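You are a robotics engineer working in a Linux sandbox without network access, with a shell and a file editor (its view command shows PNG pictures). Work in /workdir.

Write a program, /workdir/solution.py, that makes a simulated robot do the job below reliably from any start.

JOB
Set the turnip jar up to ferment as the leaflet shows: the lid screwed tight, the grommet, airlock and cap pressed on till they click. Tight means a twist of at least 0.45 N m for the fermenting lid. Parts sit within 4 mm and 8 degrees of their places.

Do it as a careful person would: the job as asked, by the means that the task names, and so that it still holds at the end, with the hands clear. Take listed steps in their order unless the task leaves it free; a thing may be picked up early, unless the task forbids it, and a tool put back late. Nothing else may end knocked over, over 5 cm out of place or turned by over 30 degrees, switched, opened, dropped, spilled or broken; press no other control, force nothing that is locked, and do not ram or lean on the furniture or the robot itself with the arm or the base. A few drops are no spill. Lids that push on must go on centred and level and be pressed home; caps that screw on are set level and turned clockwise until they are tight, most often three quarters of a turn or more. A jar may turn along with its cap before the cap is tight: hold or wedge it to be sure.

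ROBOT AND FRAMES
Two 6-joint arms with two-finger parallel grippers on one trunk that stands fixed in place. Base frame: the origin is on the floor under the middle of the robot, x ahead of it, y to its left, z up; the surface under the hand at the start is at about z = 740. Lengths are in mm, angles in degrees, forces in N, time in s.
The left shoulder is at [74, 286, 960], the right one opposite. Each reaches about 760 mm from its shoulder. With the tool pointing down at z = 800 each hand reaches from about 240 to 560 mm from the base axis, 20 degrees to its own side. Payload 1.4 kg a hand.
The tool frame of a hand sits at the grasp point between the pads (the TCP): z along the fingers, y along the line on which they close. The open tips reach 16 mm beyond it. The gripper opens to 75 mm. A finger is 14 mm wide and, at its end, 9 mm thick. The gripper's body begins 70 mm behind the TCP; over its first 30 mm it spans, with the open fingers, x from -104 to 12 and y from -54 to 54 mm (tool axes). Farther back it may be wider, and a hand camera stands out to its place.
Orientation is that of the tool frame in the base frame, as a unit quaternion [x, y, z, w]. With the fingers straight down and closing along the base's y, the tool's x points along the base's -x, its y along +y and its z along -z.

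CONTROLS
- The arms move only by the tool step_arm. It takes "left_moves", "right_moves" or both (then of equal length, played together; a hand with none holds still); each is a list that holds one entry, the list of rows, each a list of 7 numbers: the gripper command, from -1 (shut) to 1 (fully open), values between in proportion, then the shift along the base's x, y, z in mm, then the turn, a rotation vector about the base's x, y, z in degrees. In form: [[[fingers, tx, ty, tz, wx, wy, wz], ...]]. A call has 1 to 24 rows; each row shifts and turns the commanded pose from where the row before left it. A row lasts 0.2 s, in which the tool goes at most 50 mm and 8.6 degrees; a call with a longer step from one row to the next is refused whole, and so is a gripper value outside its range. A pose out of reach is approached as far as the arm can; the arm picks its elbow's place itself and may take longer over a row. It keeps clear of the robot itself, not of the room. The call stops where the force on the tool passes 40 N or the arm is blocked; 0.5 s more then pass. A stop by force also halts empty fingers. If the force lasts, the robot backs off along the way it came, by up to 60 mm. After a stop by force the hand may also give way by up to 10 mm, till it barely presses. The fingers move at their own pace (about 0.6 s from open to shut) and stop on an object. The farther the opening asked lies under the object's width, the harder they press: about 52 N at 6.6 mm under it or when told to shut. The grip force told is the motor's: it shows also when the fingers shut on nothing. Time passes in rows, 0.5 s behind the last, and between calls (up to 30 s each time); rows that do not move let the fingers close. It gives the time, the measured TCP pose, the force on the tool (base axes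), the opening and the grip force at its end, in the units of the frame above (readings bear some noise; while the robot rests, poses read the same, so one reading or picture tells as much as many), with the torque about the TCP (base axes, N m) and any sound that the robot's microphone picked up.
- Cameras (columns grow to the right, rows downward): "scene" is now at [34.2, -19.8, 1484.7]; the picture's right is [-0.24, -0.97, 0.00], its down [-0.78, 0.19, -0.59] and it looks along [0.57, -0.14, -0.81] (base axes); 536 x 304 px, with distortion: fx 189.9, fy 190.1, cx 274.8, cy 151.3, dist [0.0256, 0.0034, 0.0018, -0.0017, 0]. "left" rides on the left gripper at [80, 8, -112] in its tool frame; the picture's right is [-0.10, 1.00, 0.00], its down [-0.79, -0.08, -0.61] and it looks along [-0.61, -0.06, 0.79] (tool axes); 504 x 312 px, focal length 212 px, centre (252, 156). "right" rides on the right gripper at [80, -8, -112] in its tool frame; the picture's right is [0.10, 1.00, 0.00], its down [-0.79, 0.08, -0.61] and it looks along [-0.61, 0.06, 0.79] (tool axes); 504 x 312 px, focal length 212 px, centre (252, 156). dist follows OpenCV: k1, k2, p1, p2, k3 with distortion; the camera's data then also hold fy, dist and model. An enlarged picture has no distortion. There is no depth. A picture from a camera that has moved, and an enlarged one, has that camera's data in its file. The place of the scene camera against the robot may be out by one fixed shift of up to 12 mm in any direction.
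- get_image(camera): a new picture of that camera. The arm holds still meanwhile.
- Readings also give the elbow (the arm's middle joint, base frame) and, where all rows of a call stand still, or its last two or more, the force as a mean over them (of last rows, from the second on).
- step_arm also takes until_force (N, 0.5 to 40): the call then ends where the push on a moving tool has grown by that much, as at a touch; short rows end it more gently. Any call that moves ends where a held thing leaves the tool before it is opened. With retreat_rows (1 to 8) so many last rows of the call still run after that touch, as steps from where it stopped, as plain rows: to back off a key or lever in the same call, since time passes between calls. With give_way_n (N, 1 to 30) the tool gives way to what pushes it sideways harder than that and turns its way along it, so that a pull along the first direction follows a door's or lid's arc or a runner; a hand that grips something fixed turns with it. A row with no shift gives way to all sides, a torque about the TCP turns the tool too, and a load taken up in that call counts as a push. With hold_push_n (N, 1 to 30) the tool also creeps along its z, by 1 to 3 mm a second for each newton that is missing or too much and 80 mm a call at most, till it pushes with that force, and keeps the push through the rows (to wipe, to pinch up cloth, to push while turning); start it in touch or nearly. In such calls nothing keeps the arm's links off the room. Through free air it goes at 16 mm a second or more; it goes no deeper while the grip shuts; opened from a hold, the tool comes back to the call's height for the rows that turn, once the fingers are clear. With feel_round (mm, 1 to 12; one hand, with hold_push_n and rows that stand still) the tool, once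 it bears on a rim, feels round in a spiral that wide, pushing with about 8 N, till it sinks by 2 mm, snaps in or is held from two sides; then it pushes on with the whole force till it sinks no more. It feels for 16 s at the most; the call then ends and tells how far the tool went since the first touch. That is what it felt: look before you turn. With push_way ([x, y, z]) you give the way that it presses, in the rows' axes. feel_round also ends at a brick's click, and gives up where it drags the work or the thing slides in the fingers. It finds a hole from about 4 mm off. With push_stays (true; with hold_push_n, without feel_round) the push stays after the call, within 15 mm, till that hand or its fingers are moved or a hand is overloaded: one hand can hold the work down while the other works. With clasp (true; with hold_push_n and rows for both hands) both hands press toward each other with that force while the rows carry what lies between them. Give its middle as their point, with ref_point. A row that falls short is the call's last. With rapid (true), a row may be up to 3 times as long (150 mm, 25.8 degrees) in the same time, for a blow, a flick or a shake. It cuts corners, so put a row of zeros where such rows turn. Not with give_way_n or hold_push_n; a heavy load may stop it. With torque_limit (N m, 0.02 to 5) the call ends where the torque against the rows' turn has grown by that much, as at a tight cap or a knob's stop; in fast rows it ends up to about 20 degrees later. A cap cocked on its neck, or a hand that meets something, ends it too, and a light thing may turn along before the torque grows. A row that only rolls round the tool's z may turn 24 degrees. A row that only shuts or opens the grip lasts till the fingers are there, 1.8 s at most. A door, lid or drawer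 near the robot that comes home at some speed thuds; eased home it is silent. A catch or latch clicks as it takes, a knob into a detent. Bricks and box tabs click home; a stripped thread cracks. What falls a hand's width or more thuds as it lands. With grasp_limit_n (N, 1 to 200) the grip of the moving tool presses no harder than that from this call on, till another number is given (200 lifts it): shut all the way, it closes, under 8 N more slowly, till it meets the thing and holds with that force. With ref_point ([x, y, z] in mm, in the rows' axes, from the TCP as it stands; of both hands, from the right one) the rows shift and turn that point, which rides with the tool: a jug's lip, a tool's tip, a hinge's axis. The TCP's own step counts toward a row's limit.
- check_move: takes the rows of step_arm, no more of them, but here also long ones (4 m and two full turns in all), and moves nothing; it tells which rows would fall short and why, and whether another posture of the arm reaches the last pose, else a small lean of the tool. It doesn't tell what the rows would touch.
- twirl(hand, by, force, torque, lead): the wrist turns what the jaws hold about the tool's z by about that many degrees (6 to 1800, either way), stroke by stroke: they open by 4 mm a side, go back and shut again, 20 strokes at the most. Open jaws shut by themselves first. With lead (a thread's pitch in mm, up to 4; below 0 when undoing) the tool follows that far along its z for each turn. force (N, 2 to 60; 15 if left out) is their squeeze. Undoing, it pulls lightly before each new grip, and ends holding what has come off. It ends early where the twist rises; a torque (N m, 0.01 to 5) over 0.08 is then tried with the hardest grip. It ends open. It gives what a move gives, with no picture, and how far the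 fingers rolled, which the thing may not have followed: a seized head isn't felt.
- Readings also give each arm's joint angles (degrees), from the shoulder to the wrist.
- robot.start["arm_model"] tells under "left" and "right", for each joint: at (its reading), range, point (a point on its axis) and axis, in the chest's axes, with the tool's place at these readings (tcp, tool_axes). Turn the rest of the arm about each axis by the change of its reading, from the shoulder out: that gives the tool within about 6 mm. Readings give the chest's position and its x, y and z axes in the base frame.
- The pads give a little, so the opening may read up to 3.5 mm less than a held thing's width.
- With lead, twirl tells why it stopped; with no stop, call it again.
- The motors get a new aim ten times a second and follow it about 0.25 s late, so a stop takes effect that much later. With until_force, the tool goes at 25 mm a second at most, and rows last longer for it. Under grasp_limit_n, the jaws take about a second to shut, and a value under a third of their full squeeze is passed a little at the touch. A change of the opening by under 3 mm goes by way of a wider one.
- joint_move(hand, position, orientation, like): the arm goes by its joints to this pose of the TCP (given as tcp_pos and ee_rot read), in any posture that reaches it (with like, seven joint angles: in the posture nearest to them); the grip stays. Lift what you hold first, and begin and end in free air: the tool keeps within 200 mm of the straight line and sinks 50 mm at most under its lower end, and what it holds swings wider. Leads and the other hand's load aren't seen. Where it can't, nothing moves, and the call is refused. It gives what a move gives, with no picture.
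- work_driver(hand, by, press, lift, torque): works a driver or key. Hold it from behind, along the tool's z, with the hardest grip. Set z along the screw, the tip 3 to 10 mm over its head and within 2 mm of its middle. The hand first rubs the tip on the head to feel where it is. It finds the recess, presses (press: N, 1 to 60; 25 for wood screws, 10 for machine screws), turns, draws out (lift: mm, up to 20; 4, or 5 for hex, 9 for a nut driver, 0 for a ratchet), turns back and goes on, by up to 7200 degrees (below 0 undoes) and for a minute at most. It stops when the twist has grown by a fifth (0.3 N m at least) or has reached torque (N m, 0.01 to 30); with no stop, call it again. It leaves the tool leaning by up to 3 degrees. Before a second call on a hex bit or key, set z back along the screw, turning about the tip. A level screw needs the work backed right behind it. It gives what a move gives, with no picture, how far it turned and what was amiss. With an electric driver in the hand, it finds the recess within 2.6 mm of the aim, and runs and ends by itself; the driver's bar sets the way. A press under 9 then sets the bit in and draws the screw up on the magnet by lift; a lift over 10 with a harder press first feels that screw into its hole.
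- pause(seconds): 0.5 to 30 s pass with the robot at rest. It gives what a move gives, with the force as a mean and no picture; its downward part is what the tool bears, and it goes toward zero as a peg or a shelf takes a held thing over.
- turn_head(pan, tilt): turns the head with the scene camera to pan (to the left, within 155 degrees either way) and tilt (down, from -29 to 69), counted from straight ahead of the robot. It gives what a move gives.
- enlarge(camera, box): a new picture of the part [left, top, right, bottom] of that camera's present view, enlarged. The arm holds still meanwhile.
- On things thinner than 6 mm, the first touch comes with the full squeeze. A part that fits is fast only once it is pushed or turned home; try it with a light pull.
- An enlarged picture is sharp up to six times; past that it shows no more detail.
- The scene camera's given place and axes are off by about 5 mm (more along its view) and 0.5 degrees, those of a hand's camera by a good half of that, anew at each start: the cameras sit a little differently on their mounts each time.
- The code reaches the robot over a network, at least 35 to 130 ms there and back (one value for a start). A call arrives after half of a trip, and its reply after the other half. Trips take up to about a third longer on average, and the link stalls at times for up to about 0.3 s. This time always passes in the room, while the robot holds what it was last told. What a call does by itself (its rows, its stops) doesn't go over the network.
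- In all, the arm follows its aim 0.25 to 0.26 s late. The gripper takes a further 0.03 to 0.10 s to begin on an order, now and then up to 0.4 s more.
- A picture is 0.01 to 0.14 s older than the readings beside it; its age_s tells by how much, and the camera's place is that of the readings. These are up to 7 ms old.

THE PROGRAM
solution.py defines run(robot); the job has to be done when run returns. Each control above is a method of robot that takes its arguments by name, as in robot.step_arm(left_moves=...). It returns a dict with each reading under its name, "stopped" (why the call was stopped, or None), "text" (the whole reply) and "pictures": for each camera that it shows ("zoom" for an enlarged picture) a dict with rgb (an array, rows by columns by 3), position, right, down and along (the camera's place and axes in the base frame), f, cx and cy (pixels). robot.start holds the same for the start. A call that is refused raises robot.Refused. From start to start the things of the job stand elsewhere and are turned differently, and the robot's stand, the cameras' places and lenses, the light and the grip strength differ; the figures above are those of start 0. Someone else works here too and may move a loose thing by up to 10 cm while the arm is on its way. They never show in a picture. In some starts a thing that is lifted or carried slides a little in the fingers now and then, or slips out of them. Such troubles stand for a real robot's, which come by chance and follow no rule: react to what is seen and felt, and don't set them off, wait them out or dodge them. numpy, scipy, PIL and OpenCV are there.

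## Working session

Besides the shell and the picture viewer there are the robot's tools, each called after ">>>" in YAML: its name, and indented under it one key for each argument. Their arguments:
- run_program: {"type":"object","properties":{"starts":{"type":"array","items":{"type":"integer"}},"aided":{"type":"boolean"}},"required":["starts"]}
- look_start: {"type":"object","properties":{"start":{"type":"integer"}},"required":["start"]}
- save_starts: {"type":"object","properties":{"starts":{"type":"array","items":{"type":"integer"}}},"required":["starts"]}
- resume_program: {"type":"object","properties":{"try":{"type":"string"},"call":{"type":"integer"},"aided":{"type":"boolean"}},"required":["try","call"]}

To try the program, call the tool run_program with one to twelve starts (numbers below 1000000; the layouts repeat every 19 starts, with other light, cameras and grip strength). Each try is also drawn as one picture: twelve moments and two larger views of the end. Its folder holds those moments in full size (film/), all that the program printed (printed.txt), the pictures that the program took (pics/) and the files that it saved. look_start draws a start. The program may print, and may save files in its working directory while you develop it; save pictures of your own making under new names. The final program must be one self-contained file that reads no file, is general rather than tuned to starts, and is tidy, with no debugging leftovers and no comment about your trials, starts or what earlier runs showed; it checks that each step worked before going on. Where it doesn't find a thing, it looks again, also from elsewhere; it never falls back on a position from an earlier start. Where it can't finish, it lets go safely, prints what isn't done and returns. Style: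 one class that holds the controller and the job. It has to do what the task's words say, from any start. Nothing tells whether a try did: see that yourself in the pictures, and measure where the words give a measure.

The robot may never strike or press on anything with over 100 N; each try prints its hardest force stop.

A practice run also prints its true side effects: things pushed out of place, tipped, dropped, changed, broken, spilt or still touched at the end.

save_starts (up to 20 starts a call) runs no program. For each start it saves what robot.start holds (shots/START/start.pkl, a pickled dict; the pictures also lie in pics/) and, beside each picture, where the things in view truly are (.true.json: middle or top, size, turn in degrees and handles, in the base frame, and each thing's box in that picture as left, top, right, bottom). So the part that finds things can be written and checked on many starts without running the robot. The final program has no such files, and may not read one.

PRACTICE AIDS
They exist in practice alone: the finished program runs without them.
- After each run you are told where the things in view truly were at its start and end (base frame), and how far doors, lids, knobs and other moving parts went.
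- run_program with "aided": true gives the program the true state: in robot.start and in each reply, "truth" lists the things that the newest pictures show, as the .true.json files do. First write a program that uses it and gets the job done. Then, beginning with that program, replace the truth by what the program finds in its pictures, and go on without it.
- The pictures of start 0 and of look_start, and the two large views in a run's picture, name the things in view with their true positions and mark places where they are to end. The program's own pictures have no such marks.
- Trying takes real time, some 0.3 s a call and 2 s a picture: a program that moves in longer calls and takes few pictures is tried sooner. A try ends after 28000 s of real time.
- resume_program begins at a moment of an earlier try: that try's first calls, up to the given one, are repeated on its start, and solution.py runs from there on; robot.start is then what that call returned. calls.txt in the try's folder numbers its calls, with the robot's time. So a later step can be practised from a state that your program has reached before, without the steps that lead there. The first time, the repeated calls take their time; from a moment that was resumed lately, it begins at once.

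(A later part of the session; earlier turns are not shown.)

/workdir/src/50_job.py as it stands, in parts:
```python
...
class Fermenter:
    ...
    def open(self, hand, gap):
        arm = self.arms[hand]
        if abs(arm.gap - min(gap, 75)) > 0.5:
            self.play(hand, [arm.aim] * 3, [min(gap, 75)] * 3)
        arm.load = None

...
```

```bash
cd /workdir && sed -n 1,360p src/50_job.py
```

```text
# ---------------------------------------------------------------- the controller and the job

class Fermenter:
    """Sets the turnip jar up to ferment. A step that goes wrong raises RuntimeError and is tried again."""

    def __init__(self, robot):
        self.robot, self.now = robot, dict(robot.start)
        self.arms = {hand: Data(aim=self.joints(hand), gap=75.0, friction=FRICTION, load=None) for hand in SIDES}
        self.cameras = {name: Data(error=NO_ERROR, shift=np.zeros(3), colour=None, lens=None,
                                   home=self.joints(name) if name in SIDES else None) for name in (*SIDES, 'scene')}
        self.sightings, self.things, self.fitted = [], [], []
        self.jar = self.handle = self.leaflet = self.edge = self.rack = None
        self.boards = []

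    # ------------------------------------------------------------ readings and motion

    def call(self, control, **arguments):
        reply = getattr(self.robot, control)(**arguments)
        self.now.update(reply)
        return reply

    def reading(self, hand):
        return np.array(self.now[hand + '_tcp_pos']), Rotation.from_quat(self.now[hand + '_ee_rot']).as_matrix()

    def joints(self, hand):
        """The joint angles, reckoned from the tool's reading, which is finer than their own."""
        read = np.array(self.now[hand + '_joint angles'])[[0, 1, 3, 4, 5, 6]]
        reckoned = inverse(hand, *self.reading(hand))
        return reckoned if abs(reckoned - read).max() < 1 else read

    def tool(self, hand):
        """Where the tool truly is."""
        return forward(hand, self.joints(hand), self.cameras[hand].error)

    def solve(self, hand, at, axes):
        joints = inverse(hand, at, axes, self.cameras[hand].error)
        if not ((joints > JOINT_LOW + 1) & (joints < JOINT_HIGH - 1)).all():
            raise RuntimeError(f'the {hand} arm does not reach there')
        return joints

    def play(self, hand, path, gaps=None, **options):
        """Tell an arm these joint angles, one to a row. Returns what the robot said."""
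        arm, rows, said = self.arms[hand], [], ''
        places = forward(hand, np.vstack([arm.aim, path]))
        shifts = np.diff(places.at, axis=0)
        turns = turn_of(places.axes[1:] @ np.swapaxes(places.axes[:-1], 1, 2))
        for shift, turned, gap in zip(shifts, turns, [arm.gap] * len(path) if gaps is None else gaps):
            count = int(max(norm(shift) / 49, norm(turned) / 8.4)) + 1
            rows += [[float(x) for x in (gap / 37.5 - 1, *shift / count, *turned / count)]] * count
            arm.gap = gap
        for first in range(0, len(rows), 24):
            reply = self.call('step_arm', **{hand + '_moves': [rows[first:first + 24]]}, **options)
            said += reply['text']
            if reply['stopped']:
                arm.aim = self.joints(hand)
                if not options:
                    raise RuntimeError(f"the {hand} arm stopped: {reply['stopped']}")
                return said
        arm.aim = np.array(path[-1])
        return said

    def sweep(self, hand, corners, pace=1.0):
        """Move through these postures, starting and ending softly."""
        corners = np.vstack([self.arms[hand].aim, corners])
        steps = np.diff(corners, axis=0)
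        ways = np.linalg.norm(np.diff(forward(hand, corners).at, axis=0), axis=1)
        rows = np.maximum.reduce([ways / 28, abs(steps).max(1) / 5, abs(steps[:, 1:4].sum(1)) / 5]) / pace + 1e-3
        marks = np.append(0, np.cumsum(rows))
        count = int(np.ceil(marks[-1])) + 2
        speeds = np.minimum(np.minimum(np.arange(count), np.arange(count)[::-1]) + 1, 3)
        times = np.cumsum(speeds) / speeds.sum() * marks[-1]
        self.play(hand, np.array([np.interp(times, marks, joint) for joint in corners.T]).T)

    def friction(self, hand, joints):
        """Half the band (degrees) in which each joint sticks; it is wider the farther the arm reaches."""
        reach = np.hypot(*(forward(hand, joints).at[:2] - [60, 300 * SIDES[hand]]))
        return self.arms[hand].friction * (1 + np.array([0, 0.0016, 0.0006, 0.0006, 0, 0]) * (reach - 480))

    def tremble(self, hand, path, fading=8, strength=1.3):
        """A path with a tremor on it that keeps the joints from sticking, and that fades out at its end."""
        path = np.vstack([path, np.repeat(path[-1:], fading + 1, axis=0)])
        sizes = np.concatenate([np.full(len(path) - fading - 1, strength), np.linspace(strength, 0.7, fading), [0]])
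        wave = np.where((np.arange(len(path)) + 1) // 2 % 2, -1.0, 1.0) * sizes
        return path + np.outer(wave, SHAKE * self.friction(hand, path[-1]))

    def line(self, hand, at, axes, step):
        """Postures along the straight line from the tool's aim to a pose."""
        here = forward(hand, self.arms[hand].aim, self.cameras[hand].error)
        turned = turn_of(axes @ here.axes.T)
        count = int(max(norm(at - here.at), 3 * norm(turned)) / step) + 1
        shares = np.arange(1, count + 1) / count
        return self.solve(hand, here.at + np.outer(shares, at - here.at),
                          np.array([turn(share * turned) @ here.axes for share in shares]))

    def ease(self, hand, at, axes, step=3.5, within=np.inf, free=True):
        """Bring the tool to a pose exactly. In free air the aim is then tied to where the arm came to rest."""
        for _ in range(3):
            self.play(hand, self.tremble(hand, self.line(hand, at, axes, step)))
            if free:
                self.arms[hand].aim = self.joints(hand)
            miss = self.tool(hand).at - at
            if norm(miss * [1, 1, 0.5]) < within:
                break
        return miss

    def shift(self, hand, by, pace=1.0):
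        """Move the tool straight, by as much of this shift as the arm can."""
        here = forward(hand, self.arms[hand].aim, self.cameras[hand].error)
        path = inverse(hand, here.at + np.outer(np.arange(1, 9) / 8, by), here.axes, self.cameras[hand].error)
        reached = ((path > JOINT_LOW + 1) & (path < JOINT_HIGH - 1)).all(1) & (path[:, 2] > 18)
        if reached[0]:
            self.sweep(hand, path[np.cumprod(reached) > 0], pace)

    def open(self, hand, gap):
        arm = self.arms[hand]
        if abs(arm.gap - min(gap, 75)) > 0.5:
            self.play(hand, [arm.aim] * 3, [min(gap, 75)] * 3)
        arm.load = None

    def shut(self, hand, width):
        """Close the fingers gently on something of this width, then with their whole force."""
        arm = self.arms[hand]
        gaps = [*np.arange(arm.gap - 6, max(width - 4, 1), -6), 0, 0, 0]
        self.play(hand, [arm.aim] * len(gaps), gaps)
        if not width - 5 < self.now[hand + '_finger_gap'] < width + 3:
            raise RuntimeError(f"the fingers shut to {self.now[hand + '_finger_gap']} mm, not on {width:.0f}")

    # ------------------------------------------------------------ keeping clear

    def ground(self, points):
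        """Height of the table, a board or the gasket's rack under these points."""
        height = np.full(np.shape(points)[:-1], TABLE)
        for board in self.boards:
            height[(abs((points - board.at) @ board.axes)[..., :2] < [130, 120]).all(-1)] = TABLE + BOARD
        if self.rack is not None:
            height[np.linalg.norm((points - self.rack)[..., :2], axis=-1) < 47] = TABLE + 2 * BOARD
        return height

    def furniture(self):
        """All that stands still: the robot's stand, the table, the boards and the leaflet."""
        found = [block((0, 0, 565), (165, 700, 300)), block((500, -760, 900), (700, 130, 600))]
        found.append(block(((self.edge or 200) + 500, 0, TABLE - 50), (500, 900, 50)))
        found += [block(board.at, (130, 120, BOARD), board.axes) for board in self.boards]
        if self.boards:
            grey = self.boards[1]
            found += [block(grey.at + grey.axes @ [*spot, BOARD], size) for spot, *size in PEGS]
        if self.rack is not None:
            found.append(block([*self.rack[:2], TABLE + BOARD], (47, BOARD)))
        if self.leaflet is not None:
            sheet = self.leaflet.axes @ about(1, LEAFLET_LEAN)
            found.append(block(self.leaflet.at + sheet @ [25, 0, 150], (30, 215, 160), sheet))
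        return found

    def obstacles(self, hand, but=None):
        found = self.furniture() + [block((100, -440 * SIDES[hand], 1200), (240, 195, 340))]
        for thing in self.things + self.fitted[3:] + [self.jar]:
            if thing is not None and thing is not but:
                found += blocks_of(thing.name, thing)
        if self.handle is not None:
            found.append(block(self.jar.at + 72 * level(self.handle) - 8 * UP, (25, 10, 39), about(2, self.handle)))
        return found

    def room(self, hand, postures):
        """For each posture, the least room around the arm and what it holds."""
        arm = self.arms[hand]
        balls = hand_balls(max(arm.gap, self.now[hand + '_finger_gap']))
        if arm.load:
            rings = ring_points(arm.load.name, arm.load)[::2]
            balls = np.vstack([balls, np.column_stack([rings, np.ones(len(rings))])])
        return clearances(forward(hand, postures, self.cameras[hand].error), balls, self.obstacles(hand)).min(1)

    def travel(self, hand, goal):
        """Go to a posture by the shortest way that keeps well clear of everything."""
        error, start = self.cameras[hand].error, self.arms[hand].aim
        ends = forward(hand, np.array([start, goal]), error)
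        if abs(goal - start).max() < 0.5:
            return

        def detours(k):
            inward = -unit((ends.at[k] - [60, 300 * SIDES[hand], 0]) * [1, 1, 0])
            ways = [up * UP + back * inward for up in (40, 90, 150, 220) for back in (0, 60, 130)]
            postures = inverse(hand, ends.at[k] + ways, ends.axes[k], error)
            return [[]] + [[posture] for posture in postures[np.isfinite(strain(postures))]]

        def shortfall(route):
            postures = np.vstack([np.linspace(a, b, int(abs(b - a).max() / 1.5) + 2) for a, b in zip(route, route[1:])])
            room, at = self.room(hand, postures), forward(hand, postures, error).at
            near_ends = [room[k] - 1 + 0.2 * np.linalg.norm(at - at[k], axis=1) for k in (0, -1)]
            return (np.minimum(np.minimum(*near_ends), 24) - room).max()

        high = [[], *([inverse(hand, [60, 300 * SIDES[hand], 1080] + 330 * level(heading), tool(heading, 35))]
                      for heading in SIDES[hand] * np.array([-45, -15, 15]))]
        routes = [np.array([start, *a, *b, *c, goal]) for a, b, c in itertools.product(detours(0), high, detours(1))]
        routes.sort(key=lambda route: np.linalg.norm(np.diff(route, axis=0) * [1, 1, 0.7, 0.5, 0.4, 0.3], axis=1).sum())
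        tried = []
        for route in routes[:30] + routes[30::4]:
            tried.append((shortfall(route), route))
            if tried[-1][0] <= 0:
                break
        lack, route = min(tried, key=lambda pair: pair[0])
        if lack > 10:
            raise RuntimeError(f'no clear way for the {hand} arm')
        self.sweep(hand, route[1:], 0.8 if self.arms[hand].load else 1.1)

    def park(self, hand):
        side = SIDES[hand]
        self.travel(hand, inverse(hand, np.array([290, 375 * side, 1100]), tool(12 * side, 35)))

    # ------------------------------------------------------------ looking

    def base_of(self, name):
        camera = self.cameras[name]
        return camera_base(name, camera, self.joints(name) if name in SIDES else None, camera.error)

    def snap(self, name, points=None):
        """A picture, enlarged around these points if any, with its camera given in the frame that it rides on."""
        camera = self.cameras[name]
        if points is None:
            picture = dict(self.call('get_image', camera=name)['pictures'][name])
        else:
            base, size = self.base_of(name), camera.lens.size
            pixels = project(camera.lens, (points - base.at) @ base.axes).clip(0, size)
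            half = size * np.clip((np.ptp(pixels, axis=0) / size).max(), 1 / 6, 1) / 2
            middle = np.clip((pixels.min(0) + pixels.max(0)) / 2, half, size - half)
            box = [float(x) for x in (*(middle - half), *(middle + half))]
            picture = dict(self.call('enlarge', camera=name, box=box)['pictures']['zoom'])
        if camera.home is None:
            camera.home = np.array(picture['position'], float)
        at, axes = self.reading(name) if name in SIDES else (camera.home, np.eye(3))
        picture['position'] = (picture['position'] - at) @ axes + camera.shift
        for key in ('right', 'down', 'along'):
            picture[key] = picture[key] @ axes
        if points is None:
            camera.colour = table_colour_in(picture['rgb']) if camera.colour is None else camera.colour
            camera.lens = make_view(picture, camera.colour)
        return picture

    def look(self, name, points=None):
        """A view of the room, with the fingers masked."""
        view, base = make_view(self.snap(name, points), self.cameras[name].colour), self.base_of(name)
        if name in SIDES:
            hide_hand(view, self.now[name + '_finger_gap'])
        view.eye, view.axes = base.at + base.axes @ view.eye, view.axes @ base.axes.T
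        return view

    def shows(self, name, points):
        """The share of these points that lie in a camera's field, clear of its fingers."""
        lens, base = self.cameras[name].lens, self.base_of(name)
        lens.hidden = np.zeros_like(lens.hidden)
        hide_hand(lens, self.now[name + '_finger_gap'])
        return in_sight(lens, project(lens, (points - base.at) @ base.axes)).mean()

    def others(self, but=None):
        """Names and poses of what may hide a thing."""
        found = [(thing.name, thing) for thing in self.things + self.fitted if thing is not but]
        if self.jar is not None and but is not self.jar:
            found.append(stacked(['jar', 'turnips'], self.jar)[1])
        for hand, arm in self.arms.items():
            if arm.load and arm.load is not but:
                found.append((arm.load.name, self.load_pose(hand)))
        return found

    def new_thing(self, name, seen):
        """A thing at rest, with the height that its middle should have and the doubt about that."""
        tilt, height = min(rest_poses(name), key=lambda rest: abs(rest[0] - angle(seen.axis, UP)))
        rim = ring_points(name, seen, 5.0)
        under = self.ground(rim[rim[:, 2] < rim[:, 2].min() + 0.3 * height + 2])
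        flat = np.ptp(under) < 1 and abs(tilt - angle(seen.axis, UP)) < 9
        thing = Data(name=name, at=seen.at, axis=seen.axis, height=under.mean() + height, doubt=0.7 if flat else 5.0,
                     upright=flat and tilt == 0, close=False)
        if name == 'jar':
            thing.height, thing.doubt, thing.upright = TABLE + height, 0.7, True
        return thing

    def note(self, name, view, seen, thing):
        """Keep a sighting, to tell the camera's error from."""
        base, far = self.base_of(name), norm(seen.at - view.eye)
        across = 0.5 + 0.0015 * far if name in SIDES else 1.5
        along = far * (0.006 + 0.2 / SHAPES[thing.name].radius * far / 200 if name in SIDES else 0.2)
        lean = np.hypot(np.sqrt(np.trace(seen.spread[3:, 3:])), np.radians(0.6))
        self.sightings.append(Data(
            camera=name, joints=self.joints(name) if name in SIDES else np.zeros(6), thing=thing,
            at=(seen.at - base.at) @ base.axes, axis=seen.axis @ base.axes,
            weights=frame(seen.at - view.eye).T / np.array([[across], [across], [along]]),
            upright=(name in SIDES and thing.upright) / lean))

    def survey(self):
        """Look over the table with the scene camera, and bring the map of it up to date."""
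        for hand in SIDES:
            self.park(hand)
        areas = [(x, y, 150, 200) for x in (560, 310) for y in (0, 370, -370)] + [(790, y, 130, 330) for y in (290, -290)]
        base, pictures = self.base_of('scene'), []
        for x, y, deep, wide in areas:
            picture = self.snap('scene', np.array([(x + a, y + b, TABLE) for a in (-deep, deep) for b in (-wide, wide)]))
            picture['position'] = base.at + picture['position']
            pictures.append(dict(picture, **{key: base.axes @ picture[key] for key in ('right', 'down', 'along')}))
        top = top_view(pictures, self.cameras['scene'].colour)
        self.leaflet, self.edge = find_leaflet(top), table_edge(top)
        self.boards = [find_board(top, white) for white in (True, False)]
        self.rack = self.boards[0].at + self.boards[0].axes @ [55, -55, 0]
        allowed = allowed_ground(top, self.leaflet, self.edge)
        self.survey_jar(top, allowed)
        for name, at in stacked(['jar', 'turnips'], self.jar)[1:] + [(part.name, part) for part in self.fitted]:
            fill(top, allowed, ring_points(name, at, 2.0), 0.0)
        for name in PARTS:
            self.survey_parts(name, top, allowed)

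    def survey_jar(self, top, allowed):
        spots = patches('turnips', top, allowed)
        if not spots:
            raise RuntimeError('the jar is not to be seen')
        seen = find_jar(top, pose(spots[0] + (SEATS['jar'] - SEATS['turnips']) * UP), 30.0)
        if self.jar is None or norm((seen.at - self.jar.at)[:2]) > 10:
            self.move_jar(seen)
            self.note('scene', top, seen, self.jar)
        heading, clear = find_handle(top, seen)
        if clear > 0.02 or self.handle is None:
            self.handle = heading

    def move_jar(self, seen):
        for part in self.fitted:
            part.at = part.at + (seen.at - self.jar.at) * [1, 1, 0]
        self.jar = self.new_thing('jar', pose(seen.at))

    def survey_parts(self, name, top, allowed):
        """Find the loose parts of one kind. One that is not seen is taken to be hidden where it was."""
        known = [thing for thing in self.things if thing.name == name]
        wanted = ORDER[len(self.fitted):].count(name)
        still = []
        for thing in known:
            seen = fit(name, thing, [top], self.others(thing), 4.0, 5.0, 5.0)
            if seen.evidence > 0.1 and norm(seen.at - thing.at) < 8:
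                still.append(thing)
        if len(still) < wanted:
            for seen in find_part(name, top, allowed, self.ground, [stacked(['jar', 'turnips'], self.jar)[1]]):
                if len(still) < wanted and all(norm(seen.at - thing.at) > 20 for thing in still):
                    still.append(self.new_thing(name, seen))
                    self.note('scene', top, seen, still[-1])
        still += [thing for thing in known if all(norm(thing.at - other.at) > 20 for other in still)]
        self.things = [thing for thing in self.things if thing.name != name] + still[:wanted]

    def calibrate(self, hand):
        """Learn the arm's friction, where its camera sits, and how far it is from its readings."""
        side, camera, arm = SIDES[hand], self.cameras[hand], self.arms[hand]
        bands = []
        for k, (at, heading, tilt) in enumerate((((400, 320, 980), 0, 15), ((450, 170, 1010), -35, 40))):
            posture = inverse(hand, np.array(at) * [1, side, 1], tool(side * heading, tilt))
            self.travel(hand, posture)
            if k == 0:
                self.find_mount(hand)
            rests = []
            for way in (1, -1):
                self.play(hand, posture + np.outer([1.5, 3, 3.5, 2.7, 1.8, 0.9, 0], way * SHAKE))
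                rests.append(self.joints(hand))
            bands.append((rests[0] - rests[1]) * SHAKE / 2 / self.friction(hand, posture))
            self.sight_things(hand, 45.0 if k == 0 else 15.0)
        arm.friction = FRICTION * np.clip((sum(bands) + 1) / 3, 0.7, 1.4)
```

```bash
cd /workdir && sed -n 360,700p src/50_job.py; cat src/95_dev.py; cat build.sh
```

```text
    def find_mount(self, hand):
        camera, views, gaps = self.cameras[hand], [], []
        self.snap(hand)
        for gap in (0, 75):
            self.open(hand, gap)
            here = self.tool(hand)
            corners = np.array([(0, y, z) for y in (-55, 55) for z in (25, -40)])
            views.append(make_view(self.snap(hand, here.at + corners @ here.axes.T), camera.colour))
            gaps.append(self.now[hand + '_finger_gap'])
        shift, agreeing = camera_shift(views, gaps)
        if agreeing > 50:
            camera.shift = camera.shift + shift
        self.snap(hand)

    def sight_things(self, hand, reach):
        """Look at the things that are in view, the plainest first, and adjust the cameras by each."""
        plain = ['gasket', 'follower', 'cap', 'weight', 'jar', 'lid', 'cup', 'grommet', 'bell']
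        for thing in sorted(self.things + [self.jar], key=lambda thing: plain.index(thing.name)):
            rings = ring_points(thing.name, thing)
            if norm(thing.at - self.tool(hand).at) > 450 or self.shows(hand, rings) < 0.85:
                continue
            view = self.look(hand, np.vstack([rings + way for way in (reach + 8) * np.vstack([np.eye(3), -np.eye(3)])]))
            if thing is self.jar:
                seen = find_jar(view, thing, reach, 0.15 * reach, 30.0)
            else:
                guess = search(thing.name, thing, view, reach + 5)[0]
                seen = fit(thing.name, guess, [view], self.others(thing), 0.1 * reach + 4, 12.0, 30.0)
            if seen.score > 0.5 and seen.seen > 0.6:
                self.note(hand, view, seen, thing)
                adjust(self.cameras, self.sightings)
                reach = max(0.6 * reach, 12.0)

    def inspect(self, hand, thing, anew=True):
        """A close look at a loose part. Returns it as it truly lies, or nothing if it is not there."""
        name, others = thing.name, self.others(thing)
        view = self.look(hand, ring_points(name, thing, 14.0 if anew else 6.0) + [[[0, 0, -10]], [[0, 0, 10]]][0])
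        guesses = [search(name, thing, view, 20.0)[0] if anew else thing]
        if anew:
            guesses += resting_guesses(name, view.eye, guesses[0].at, float(self.ground(thing.at)))
        seen = best_fit(name, guesses, view, others, 5.0 if anew else 3.0, 6.0)
        seen = fit(name, seen, [view], others, 1.5, 10.0, 10.0)
        if seen.score < 0.45 or seen.seen < 0.3:
            return None
        if norm(seen.at - thing.at) > 8 or angle(seen.axis, thing.axis) > 25:
            moved = self.new_thing(name, seen)
            self.things[[other is thing for other in self.things].index(True)] = moved
            thing = moved
        if anew:
            self.note(hand, view, seen, thing)
            adjust(self.cameras, self.sightings)
            base, last = self.base_of(hand), self.sightings[-1]
            seen = pose(base.at + base.axes @ last.at, base.axes @ last.axis)
        thing.at, thing.axis, thing.close = seen.at, seen.axis, True
        if thing.doubt < 1 and abs(thing.at[2] - thing.height) < 4:
            sight = thing.at - view.eye
            thing.at = thing.at + 0.6 * sight * (thing.height - thing.at[2]) / min(sight[2], -60)
        if thing.upright and angle(thing.axis, UP) < 4:
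            thing.axis = UP
        return thing

    def load_pose(self, hand):
        here, load = self.tool(hand), self.arms[hand].load
        return pose(here.at + here.axes @ load.at, here.axes @ load.axis)

    def check_load(self, hand):
        """See how the part now sits in the fingers."""
        load, here, guess = self.arms[hand].load, self.tool(hand), self.load_pose(hand)
        if self.now[hand + '_finger_gap'] < PARTS[load.name].width - 6:
            raise RuntimeError(f'the {load.name} has slipped out')
        view = self.look(hand, ring_points(load.name, guess, 7.0))
        play = here.axes @ np.diag(np.square([4.0, 1.0, 4.0])) @ here.axes.T
        seen = fit(load.name, guess, [view], (), 3.0, 8.0, play)
        if seen.score < 0.55:
            pad = here.at + here.axes @ PAD
            for pivot in (turn(degrees * here.axes[:, 1]) for degrees in (0, -15, 15, -35, 35)):
                start = search(load.name, pose(pad + pivot @ (guess.at - pad), pivot @ guess.axis), view, 10.0)[0]
                seen = max(seen, fit(load.name, start, [view], (), 4.0, 10.0, play), key=lambda found: found.evidence)
        if seen.score < 0.4:
            raise RuntimeError(f'the {load.name} is not to be seen in the fingers')
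        load.at, load.axis = (seen.at - here.at) @ here.axes, seen.axis @ here.axes

    # ------------------------------------------------------------ planning grips

    def grips(self, name, at, but=None, fitting=False):
        """Cost of each way to hold a part at a pose (by hand, hold and tilt), and the best heading for it."""
        part, ways = PARTS[name], holds(name)
        costs = np.full((2, len(ways), len(TILTS), len(HEADINGS)), np.inf)
        tilts, headings = np.meshgrid(TILTS, HEADINGS, indexing='ij')
        for (h, hand), (k, hold) in itertools.product(enumerate(SIDES), enumerate(ways)):
            if fitting and hold[0] != ways[0][0]:
                continue
            error = self.cameras[hand].error
            place, axes = grip_on(at, hold, headings, tilts)
            usable = (axes[..., 2, 2] < (0.05 if fitting else -0.25)) & (abs(axes[..., 2, 1]) < 0.4)
            place, axes = place[usable], axes[usable]
            if not len(place):
                continue
            rise = part.meet + 14 - part.stop if fitting else rise_over(name, at, hold) + 8
            postures = inverse(hand, place, axes, error)
            cost = (strain(postures) + strain(inverse(hand, place + rise * UP, axes, error))) / 2
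            cost += 8 * axes[:, 2, 1] ** 2
            reached = np.isfinite(cost)
            if reached.any():
                room = clearances(forward(hand, postures[reached], error), hand_balls(min(part.width + 16, 75)),
                                  self.obstacles(hand, but))
                room = room[:, 16:].min(1) if fitting else np.minimum(3 * room[:, :4].min(1) + 14, room[:, 4:].min(1))
                cost[reached] += np.where(room > 2, 3 * ramp(room, 18, 2) ** 2, np.inf)
            costs[h, k][usable] = cost
        if fitting:
            costs += (((TILTS - 30) / 25) ** 2).clip(0, 4)[:, None]
        return Data(cost=costs.min(-1), heading=HEADINGS[costs.argmin(-1)], all=costs)

    def free_spots(self, name, but):
        """Some flat, open places at which a part can be put down."""
        radius = max(SHAPES[name].radius, SHAPES[name].height / 2)
        grid = np.array([(x, y, 0) for x in np.arange(self.edge + radius + 22, 600, 12.0) for y in range(-420, 421, 12)])
        around = self.ground(grid[:, None] + [(radius + 16) * level(heading) for heading in range(0, 360, 30)])
        grid[:, 2] = around.max(1)
        room = distance_to(self.obstacles('left', but)[3:], grid + 10 * UP * 0 + 0.0)
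        raised = [each for each in self.obstacles('left', but) if len(each.half) == 2 or each.half[0] < 100]
        room = distance_to(raised, grid + 10 * UP) - radius
        good = (np.ptp(around, axis=1) < 1) & (room > 18)
        grid, room = grid[good], room[good]
        wishes = [(self.edge + 50, 0), (self.edge + 50, 170), (self.edge + 50, -170), (420, 290), (420, -290), (460, 0)]
        best = {int(np.argmin(np.linalg.norm(grid[:, :2] - wish, axis=1) + 3 * np.maximum(60 - room, 0))) for wish in wishes}
        return [grid[k] for k in sorted(best)]

    def stopovers(self, thing):
        """Ways to put a part down so as to grip it anew: the pose to let go in, and the costs of both grips."""
        name, found = thing.name, []
        for spot in self.free_spots(name, thing):
            for tilt, height in rest_poses(name):
                for heading in range(0, 360, 45) if 0 < tilt < 180 else [0]:
                    rest = pose(spot + height * UP, about(2, heading) @ about(1, tilt) @ UP)
                    again = self.grips(name, rest, thing)
                    risk = 6.0 if name == 'cup' and tilt == 0 else 0.0 if tilt == 0 else 1.0
                    found.append(Data(at=rest, put=again, again=again, risk=risk))
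                    for way in range(0, 360, 90) if tilt == 0 and PARTS[name].lean else ():
                        leaning = pose(spot, about(2, way) @ about(1, PARTS[name].lean) @ UP)
                        leaning.at[2] += spot[2] - ring_points(name, leaning)[:, 2].min()
                        found.append(Data(at=leaning, put=self.grips(name, leaning, thing), again=again, risk=2.0))
        return found

    def plan(self, thing, near=None):
        """How to grip a part, and whether to take it to the jar or first to a stopover."""
        name = thing.name
        seat = self.seat(name)
        seat.at = seat.at + PARTS[name].stop * UP
        here, there = self.grips(name, thing, thing), self.grips(name, seat, thing, fitting=True)
        if near:
            h, axes = list(SIDES).index(near), self.tool(near).axes
            agree = (frame(thing.axis) @ tool(*np.meshgrid(HEADINGS, TILTS)) * axes).sum((-1, -2))
            here.all[h] += np.minimum(2 * (3 - agree), 1.0) - 1.5
            here.cost, here.heading = here.all.min(-1), HEADINGS[here.all.argmin(-1)]
        onward, stopovers = [there.cost], []
        if (here.cost + there.cost).min() > 6.5:
            stopovers = self.stopovers(thing)
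            for _ in range(3):
                least = np.min(onward, axis=0)
                onward = [there.cost] + [5 + stop.risk + stop.put.cost + (stop.again.cost + least).min()
                                         for stop in stopovers]
        total = here.cost + np.array(onward)
        if not np.isfinite(total.min()):
            raise RuntimeError(f'no way to bring the {name} to the jar')
        goal, *grip = np.unravel_index(total.argmin(), total.shape)
        grip, stop = tuple(grip), stopovers[goal - 1] if goal else Data(at=seat, put=there)
        hold, tilt = holds(name)[grip[1]], TILTS[grip[2]]
        return Data(hand=list(SIDES)[grip[0]], hold=hold, tilt=tilt, stopover=stop.at if goal else None, cost=total.min(),
                    axes=grip_on(thing, hold, here.heading[grip], tilt)[1],
                    axes_there=grip_on(stop.at, hold, stop.put.heading[grip], tilt)[1])

    # ------------------------------------------------------------ fetching a part

    def fetch(self, name):
        """Pick up a part of this kind. Returns the plan by which it is held."""
        thing, near = self.locate(name), None
        for _ in range(4):
            plan = self.plan(thing, near)
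            hand, rise = plan.hand, rise_over(name, thing, plan.hold)
            at = thing.at + plan.hold[0] * thing.axis + plan.hold[1] * plan.axes[:, 1] - plan.axes @ PAD
            if hand == near and norm(self.tool(hand).at - at) < rise + 75:
                break
            if near not in (None, hand):
                self.park(near)
            self.open(hand, 75)
            ways = np.array([(rise + up) * UP - back * plan.axes[:, 2] for back, up in ((45, 5), (25, 20), (0, 8))])
            postures = inverse(hand, at + ways, plan.axes, self.cameras[hand].error)
            postures = postures[np.isfinite(strain(postures))]
            self.travel(hand, postures[np.argmax(np.minimum(self.room(hand, postures), 12))])
            seen, near = self.inspect(hand, thing), hand
            if seen is None:
                self.things = [other for other in self.things if other is not thing]
                raise RuntimeError(f'the {name} is not where it was seen')
            thing = seen
        else:
            raise RuntimeError(f'no settled view of the {name}')
        self.pick(thing, plan)
        return plan

    def locate(self, name):
        found = [thing for thing in self.things if thing.name == name]
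        if not found:
            raise RuntimeError(f'the {name} is not to be seen')
        return min(found, key=lambda thing: self.plan(thing).cost) if len(found) > 1 else found[0]

    def pick(self, thing, plan):
        name, hand, part = thing.name, plan.hand, PARTS[thing.name]
        axes, rise = plan.axes, rise_over(thing.name, thing, plan.hold)
        grip = lambda: thing.at + plan.hold[0] * thing.axis + plan.hold[1] * axes[:, 1] - axes @ PAD
        self.open(hand, part.width + 18)
        self.travel(hand, self.solve(hand, grip() + (rise + 6) * UP, axes))
        self.ease(hand, grip() + rise * UP, axes, 1.6)
        before = pose(thing.at, thing.axis)
        if self.inspect(hand, thing, anew=False) is not thing:
            raise RuntimeError(f'the {name} has moved')
        axes = turn(swing(before.axis, thing.axis)) @ axes
        self.ease(hand, grip() + 5 * UP, axes)
        self.ease(hand, grip(), axes, 2.0, free=False)
        here = self.tool(hand)
        self.things = [other for other in self.things if other is not thing]
        self.shut(hand, part.width)
        at = (thing.at - here.at) @ here.axes
        self.arms[hand].load = Data(name=name, at=np.array([at[0], -plan.hold[1], at[2]]), axis=thing.axis @ here.axes)
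        self.shift(hand, 45 * UP, 0.4)
        self.check_load(hand)

    def holding(self, hand, goal, axes):
        """Place and axes, near these, of the tool that brings the part in its fingers to a pose."""
        load = self.arms[hand].load
        axes = turn(swing(axes @ load.axis, goal.axis)) @ axes
        return goal.at - axes @ load.at, axes

    def put_down(self, hand, goal, axes):
        load = self.arms[hand].load
        at, axes = self.holding(hand, goal, axes)
        self.travel(hand, self.solve(hand, at + 30 * UP, axes))
        self.check_load(hand)
        at, axes = self.holding(hand, goal, axes)
        self.ease(hand, at + 8 * UP, axes)
        self.ease(hand, at - 1.5 * UP, axes, 2.0, free=False)
        thing = self.new_thing(load.name, self.load_pose(hand))
        self.open(hand, PARTS[load.name].width + 16)
        self.shift(hand, (rise_over(load.name, thing, (0, 0)) + 20) * UP, 0.3)
        self.things.append(thing)

    # ------------------------------------------------------------ fitting a part

    def seat(self, name):
        """The pose that a part has in its place."""
        if name == 'weight':
            follower = self.fitted[0]
            return pose(follower.at + (14 * len(self.fitted) - 27) * follower.axis, follower.axis)
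        under = self.fitted[-1] if len(self.fitted) > 3 else self.jar
        under = self.fitted[6] if name == 'cap' else under
        return stacked([under.name, name], under)[1][1]

    def check_seat(self, hand, name):
        """Look at what the part goes on."""
        if name in ('follower', 'gasket'):
            view = self.look(hand, ring_points('jar', self.jar, 8.0))
            seen = fit('jar', self.jar, [view], self.others(self.jar), 3.0, 0.7, (3.0, 3.0, 1.5))
            if seen.score < 0.45:
                raise RuntimeError('the jar is not where it was seen')
            self.jar.at = seen.at
            return
        under = self.fitted[{'weight': 0, 'lid': 3, 'grommet': 4, 'cup': 4}.get(name, 6)]
        view = self.look(hand, ring_points(under.name, under, 8.0))
        seen = fit(under.name, under, [view], self.others(under), 3.0, 1.5, (3.0, 3.0, 2.0))
        if seen.score < 0.4:
            raise RuntimeError(f'the {under.name} is not where it was seen')
        if name == 'cup':
            self.fitted[5].at, self.fitted[5].axis = stacked(['lid', 'grommet'], seen)[1][1].at, seen.axis
        under.at, under.axis = seen.at, seen.axis

    def bring_over(self, plan, name):
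        """Hold the part just over its seat, lined up by the camera. Returns the tool's pose with the part home."""
        hand, part, axes = plan.hand, PARTS[name], plan.axes_there
        meet = part.meet - (14 * (len(self.fitted) - 1) if name == 'weight' else 0)
        at, axes = self.holding(hand, self.seat(name), axes)
        self.travel(hand, self.solve(hand, at + (meet + 24) * UP, axes))
        for height in (14, 8, 8, 8):
            self.ease(hand, at + (meet + height) * UP, axes, 2.0)
            self.check_load(hand)
            self.check_seat(hand, name)
            at, axes = self.holding(hand, self.seat(name), axes)
            if height < 10 and norm((self.tool(hand).at - at)[:2]) < 1.5:
                return at, axes, meet
        raise RuntimeError(f'the {name} does not line up')

    def push(self, hand, at, axes, force, rows=4):
        """Press straight down with the tool at about this pose, and ease off again. Returns what the robot said."""
        posture = self.solve(hand, at, axes)
        more = lean_on(hand, posture, -force * UP)
        rising = int(force / 3) + 2
        shares = np.concatenate([np.arange(1, rising + 1) / rising, np.ones(rows), [0.7, 0.4, 0.15, 0]])
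        return self.play(hand, self.tremble(hand, posture + np.outer(shares, more), 2, 1.1))

    def insert(self, plan, name):
        hand, part = plan.hand, PARTS[name]
        at, axes, meet = self.bring_over(plan, name)
        stop = part.stop - (part.meet - meet)
        self.ease(hand, at + (meet + 3) * UP, axes, 2.0, within=1.0)
        miss = self.ease(hand, at + stop * UP, axes, 2.5, free=False)
        print(name, 'lowered', miss.round(1))
        if not part.stop:
            for force in (3.0, 8.0, 14.0, 20.0, 28.0) if part.press or name == 'lid' else (3.0,):
                said = self.push(hand, at, axes, force)
                print(name, force, (self.tool(hand).at - at).round(1), [l for l in said.splitlines() if 'sound' in l.lower() or 'click' in l.lower()])
                if 'click' in said or name == 'lid':
                    break
        seen = self.load_pose(hand) if not part.stop else self.seat(name)
        self.open(hand, part.width + (7 if name == 'weight' else 14))
        self.fitted.append(Data(name=name, at=seen.at, axis=UP))
        self.shift(hand, (meet - stop + 25) * UP, 0.3)

    def work(self):
        self.call('turn_head', pan=0, tilt=60)
        for hand in SIDES:
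            self.park(hand)
        self.snap('scene')
        self.survey()
        for hand in SIDES:
            self.calibrate(hand)
            self.park(hand)
        while len(self.fitted) < len(ORDER):
            name = ORDER[len(self.fitted)]
            self.survey()
            plan = self.fetch(name)
            if plan.stopover:
                self.put_down(plan.hand, plan.stopover, plan.axes_there)
            else:
                self.insert(plan, name)


def run(robot):
    Fermenter(robot).work()


# ================================================================ DEV HARNESS (not in final)
import pickle, time, traceback, zlib
np.set_printoptions(precision=1, suppress=True, linewidth=200)
LOG = []
DEV = Data(bot=None, truth={}, view=None, n=0, t0=time.process_time())
def short(t): return t['name'].split()[0] if 'board' in t['name'] else t['name'].split()[-1]
def true_of(name, at):
    c = [t for t in (DEV.bot.now.get('truth') or []) if short(t) == name]
    if not c: return None
    t = min(c, key=lambda t: norm(at - t['centre']))
    return Data(at=np.array(t['centre']) + (21.5 * level(t['yaw']) if name == 'jar' else 0), tilt=t['tilt'], yaw=t['yaw'])
def say(*a): print(f"[{DEV.n} {DEV.bot.now.get('time_s', 0):.0f}s]", *a)
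def versus(name, at):
    t = true_of(name, at.at)
    return f'{at.at} T{angle(at.axis, UP):.1f}' + (f' err {at.at - t.at} trueT{t.tilt}' if t else '')
def wrap_method(name, after):
    old = getattr(Fermenter, name)
    def new(self, *a, **k):
        r = old(self, *a, **k); after(self, r, *a, **k); return r
    setattr(Fermenter, name, new)
def a_call(self, r, control, **k):
    DEV.n += 1; LOG.append((control, k, r))
    if r.get('stopped'): say('STOPPED', r['stopped'])
    for key in r:
        if 'sound' in key or 'heard' in key: say('SOUND', r[key])
wrap_method('call', a_call)
_fit = fit
def fit(names, start, views, *a, **k):
    r = _fit(names, start, views, *a, **k); DEV.last = (names, r, views[0]); return r
def sc(): return 'sc%.2f seen%.2f' % (DEV.last[1].score, DEV.last[1].seen)
wrap_method('survey', lambda s, r: say('survey', [t.name[:3] for t in s.things], 'jar', s.jar.at, s.handle, 'cpu%.0f' % (time.process_time() - DEV.t0)))
wrap_method('calibrate', lambda s, r, h: say('calib', h, s.cameras[h].error, s.cameras[h].shift, s.arms[h].friction * 10, 'scene', s.cameras['scene'].error[6:], len(s.sightings)))
wrap_method('inspect', lambda s, r, h, t, **k: say('inspect', t.name, sc(), versus(t.name, r) if r else None))
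wrap_method('check_load', lambda s, r, h: say('load', sc(), 'gap', s.now[h + '_finger_gap'], s.arms[h].load.at, 'phi%.1f' % heading_of(-s.arms[h].load.axis[[2, 0]]), versus(s.arms[h].load.name, s.load_pose(h))))
wrap_method('check_seat', lambda s, r, h, n: say('seat', sc(), DEV.last[0], versus(DEV.last[0] if isinstance(DEV.last[0], str) else DEV.last[0][0], DEV.last[1])))
wrap_method('plan', lambda s, r, t, *a: say('plan', t.name, r.hand, r.tilt, 'hd%.0f->%.0f' % (heading_of(-r.axes[:, 0] + r.axes[:, 2]), heading_of(-r.axes_there[:, 0] + r.axes_there[:, 2])), 'cost%.1f' % r.cost, (r.stopover.at, r.stopover.axis) if r.stopover else ''))
def run(robot):
    DEV.bot = Fermenter(robot)
    try:
        DEV.bot.work()
    except Exception:
        print(traceback.format_exc()[-900:])
    finally:
        if not getattr(robot, 'replay', False): pickle.dump((robot.start, LOG), open('log.pkl', 'wb'))
#!/bin/bash
cd /workdir; cat src/[0-8]*.py > solution.py
[ "$1" = final ] || cat src/95_dev.py >> solution.py
python -c "import ast;ast.parse(open('solution.py').read())"; wc -l solution.py
```

View /workdir/runs/010_start6/film.png

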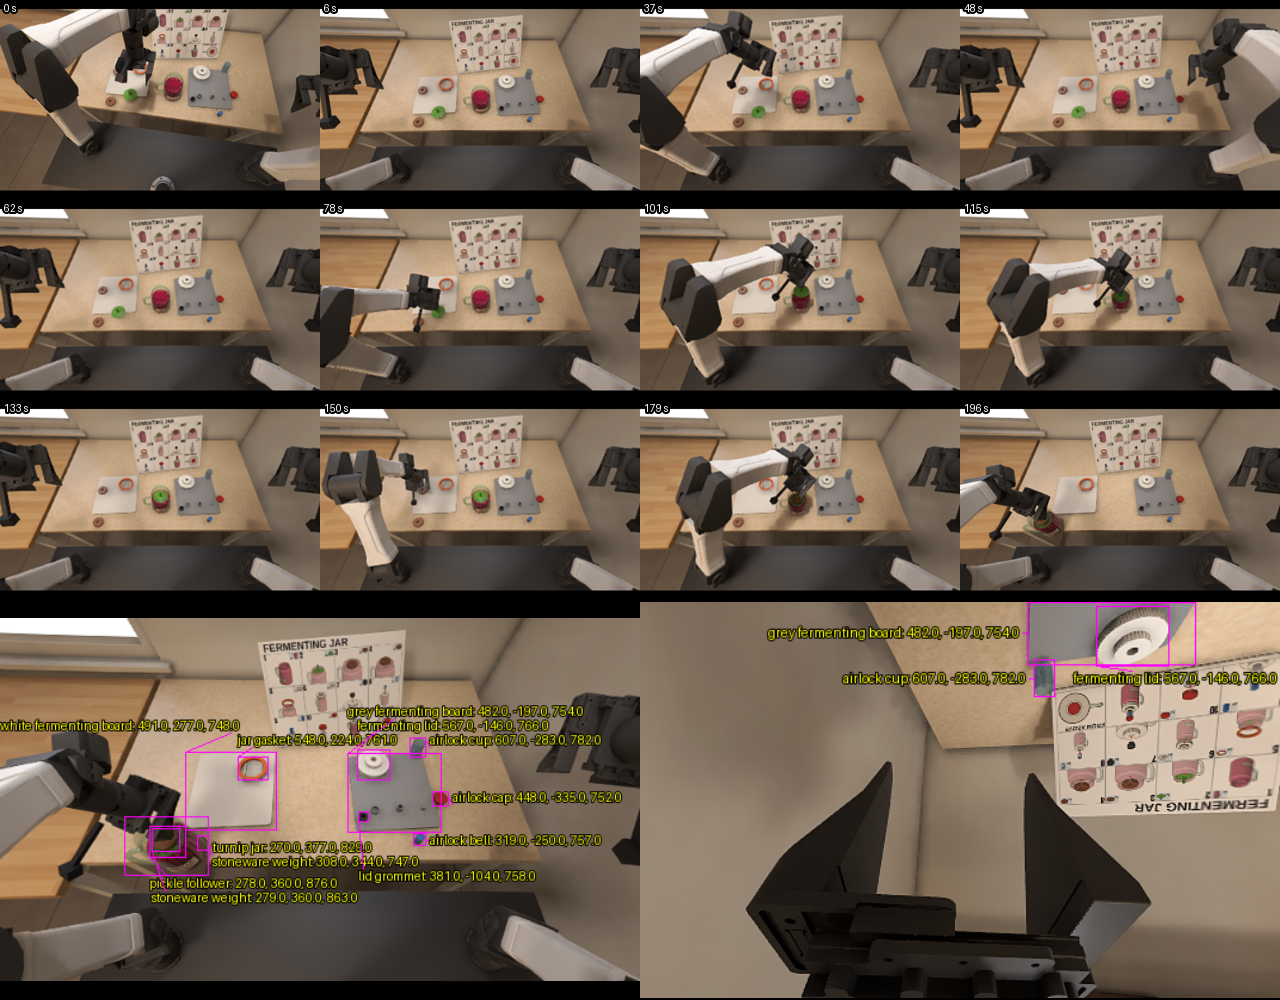

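```bash
cd /workdir && ls runs/010_start6 runs/010_start6/film; ls runs/010_start6/pics | wc -l; ls tmp | head -80; python - <<'E'
import pickle
st,log=pickle.load(open('runs/010_start6/log.pkl','rb'))
print(st.keys())
for i in (75,76,77):
    c,k,r=log[i]; print(c, r.keys()); print(r['text'][:1500])
E
```

```text
runs/010_start6:
calls.txt
film
film.png
pics
printed.txt
solution.py

runs/010_start6/film:
00_0s.png
01_6s.png
02_37s.png
03_48s.png
04_62s.png
05_78s.png
06_101s.png
07_115s.png
08_133s.png
09_150s.png
10_179s.png
11_196s.png
134
J.pkl
R.pkl
a.png
f1.py
s1.py
v1.py
v2.py
v3.py
v4.pyTraceback (most recent call last):
  File "<stdin>", line 2, in <module>
FileNotFoundError: [Errno 2] No such file or directory: 'runs/010_start6/log.pkl'
```

```bash
cd /workdir && ls runs/010_start6/pics | head -30; cat runs/010_start6/pics/$(ls runs/010_start6/pics | grep json | sed -n 20p); cut -c1-220 runs/010_start6/calls.txt | sed -n 1,20p; ls -la runs/008_start0; du -sh runs; df -h . | tail -1
```

```text
000_left.json
000_left.png
000_right.json
000_right.png
000_scene.json
000_scene.png
005_scene.json
005_scene.png
006_zoom.json
006_zoom.png
007_zoom.json
007_zoom.png
008_zoom.json
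008_zoom.png
009_zoom.json
009_zoom.png
010_zoom.json
010_zoom.png
011_zoom.json
011_zoom.png
012_zoom.json
012_zoom.png
013_zoom.json
013_zoom.png
016_left.json
016_left.png
018_zoom.json
018_zoom.png
020_zoom.json
020_zoom.png
{"position": [344.2, 256.7, 1043.4], "right": [0.6386, 0.7664, 0.0701], "down": [0.111, -0.182, 0.977], "along": [0.7615, -0.6161, -0.2014], "f": 1272.0, "cx": 1316.4, "cy": 932.4, "age_s": 0.037}1 1.2 s turn_head
2 4.0 s step_arm
3 6.3 s step_arm
4 6.4 s get_image
5 6.5 s enlarge
6 6.5 s enlarge
7 6.6 s enlarge
8 6.7 s enlarge
9 6.7 s enlarge
10 6.8 s enlarge
11 6.8 s enlarge
12 6.9 s enlarge
13 25.4 s step_arm
14 25.5 s get_image
15 27.1 s step_arm
16 27.1 s enlarge
17 28.7 s step_arm
18 28.7 s enlarge
19 28.8 s get_image
20 30.8 s step_arm
total 17808
drwxr-xr-x  4 agent agent     4096 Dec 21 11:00 .
drwxr-xr-x 24 agent agent     4096 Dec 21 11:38 ..
-rw-r--r--  1 agent agent     1429 Jan  1  1970 calls.txt
drwxr-xr-x  2 agent agent     4096 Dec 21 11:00 film
-rw-r--r--  1 agent agent  1403147 Jan  1  1970 film.png
drwxr-xr-x  2 agent agent     4096 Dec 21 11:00 pics
-rw-r--r--  1 agent agent        0 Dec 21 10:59 printed.txt
-rw-r--r--  1 agent agent 16801087 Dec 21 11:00 shots.pkl
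-rw-r--r--  1 agent agent     6990 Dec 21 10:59 solution.py
509M	runs
/dev/vda        252G  2.1G   80G   3% /
```

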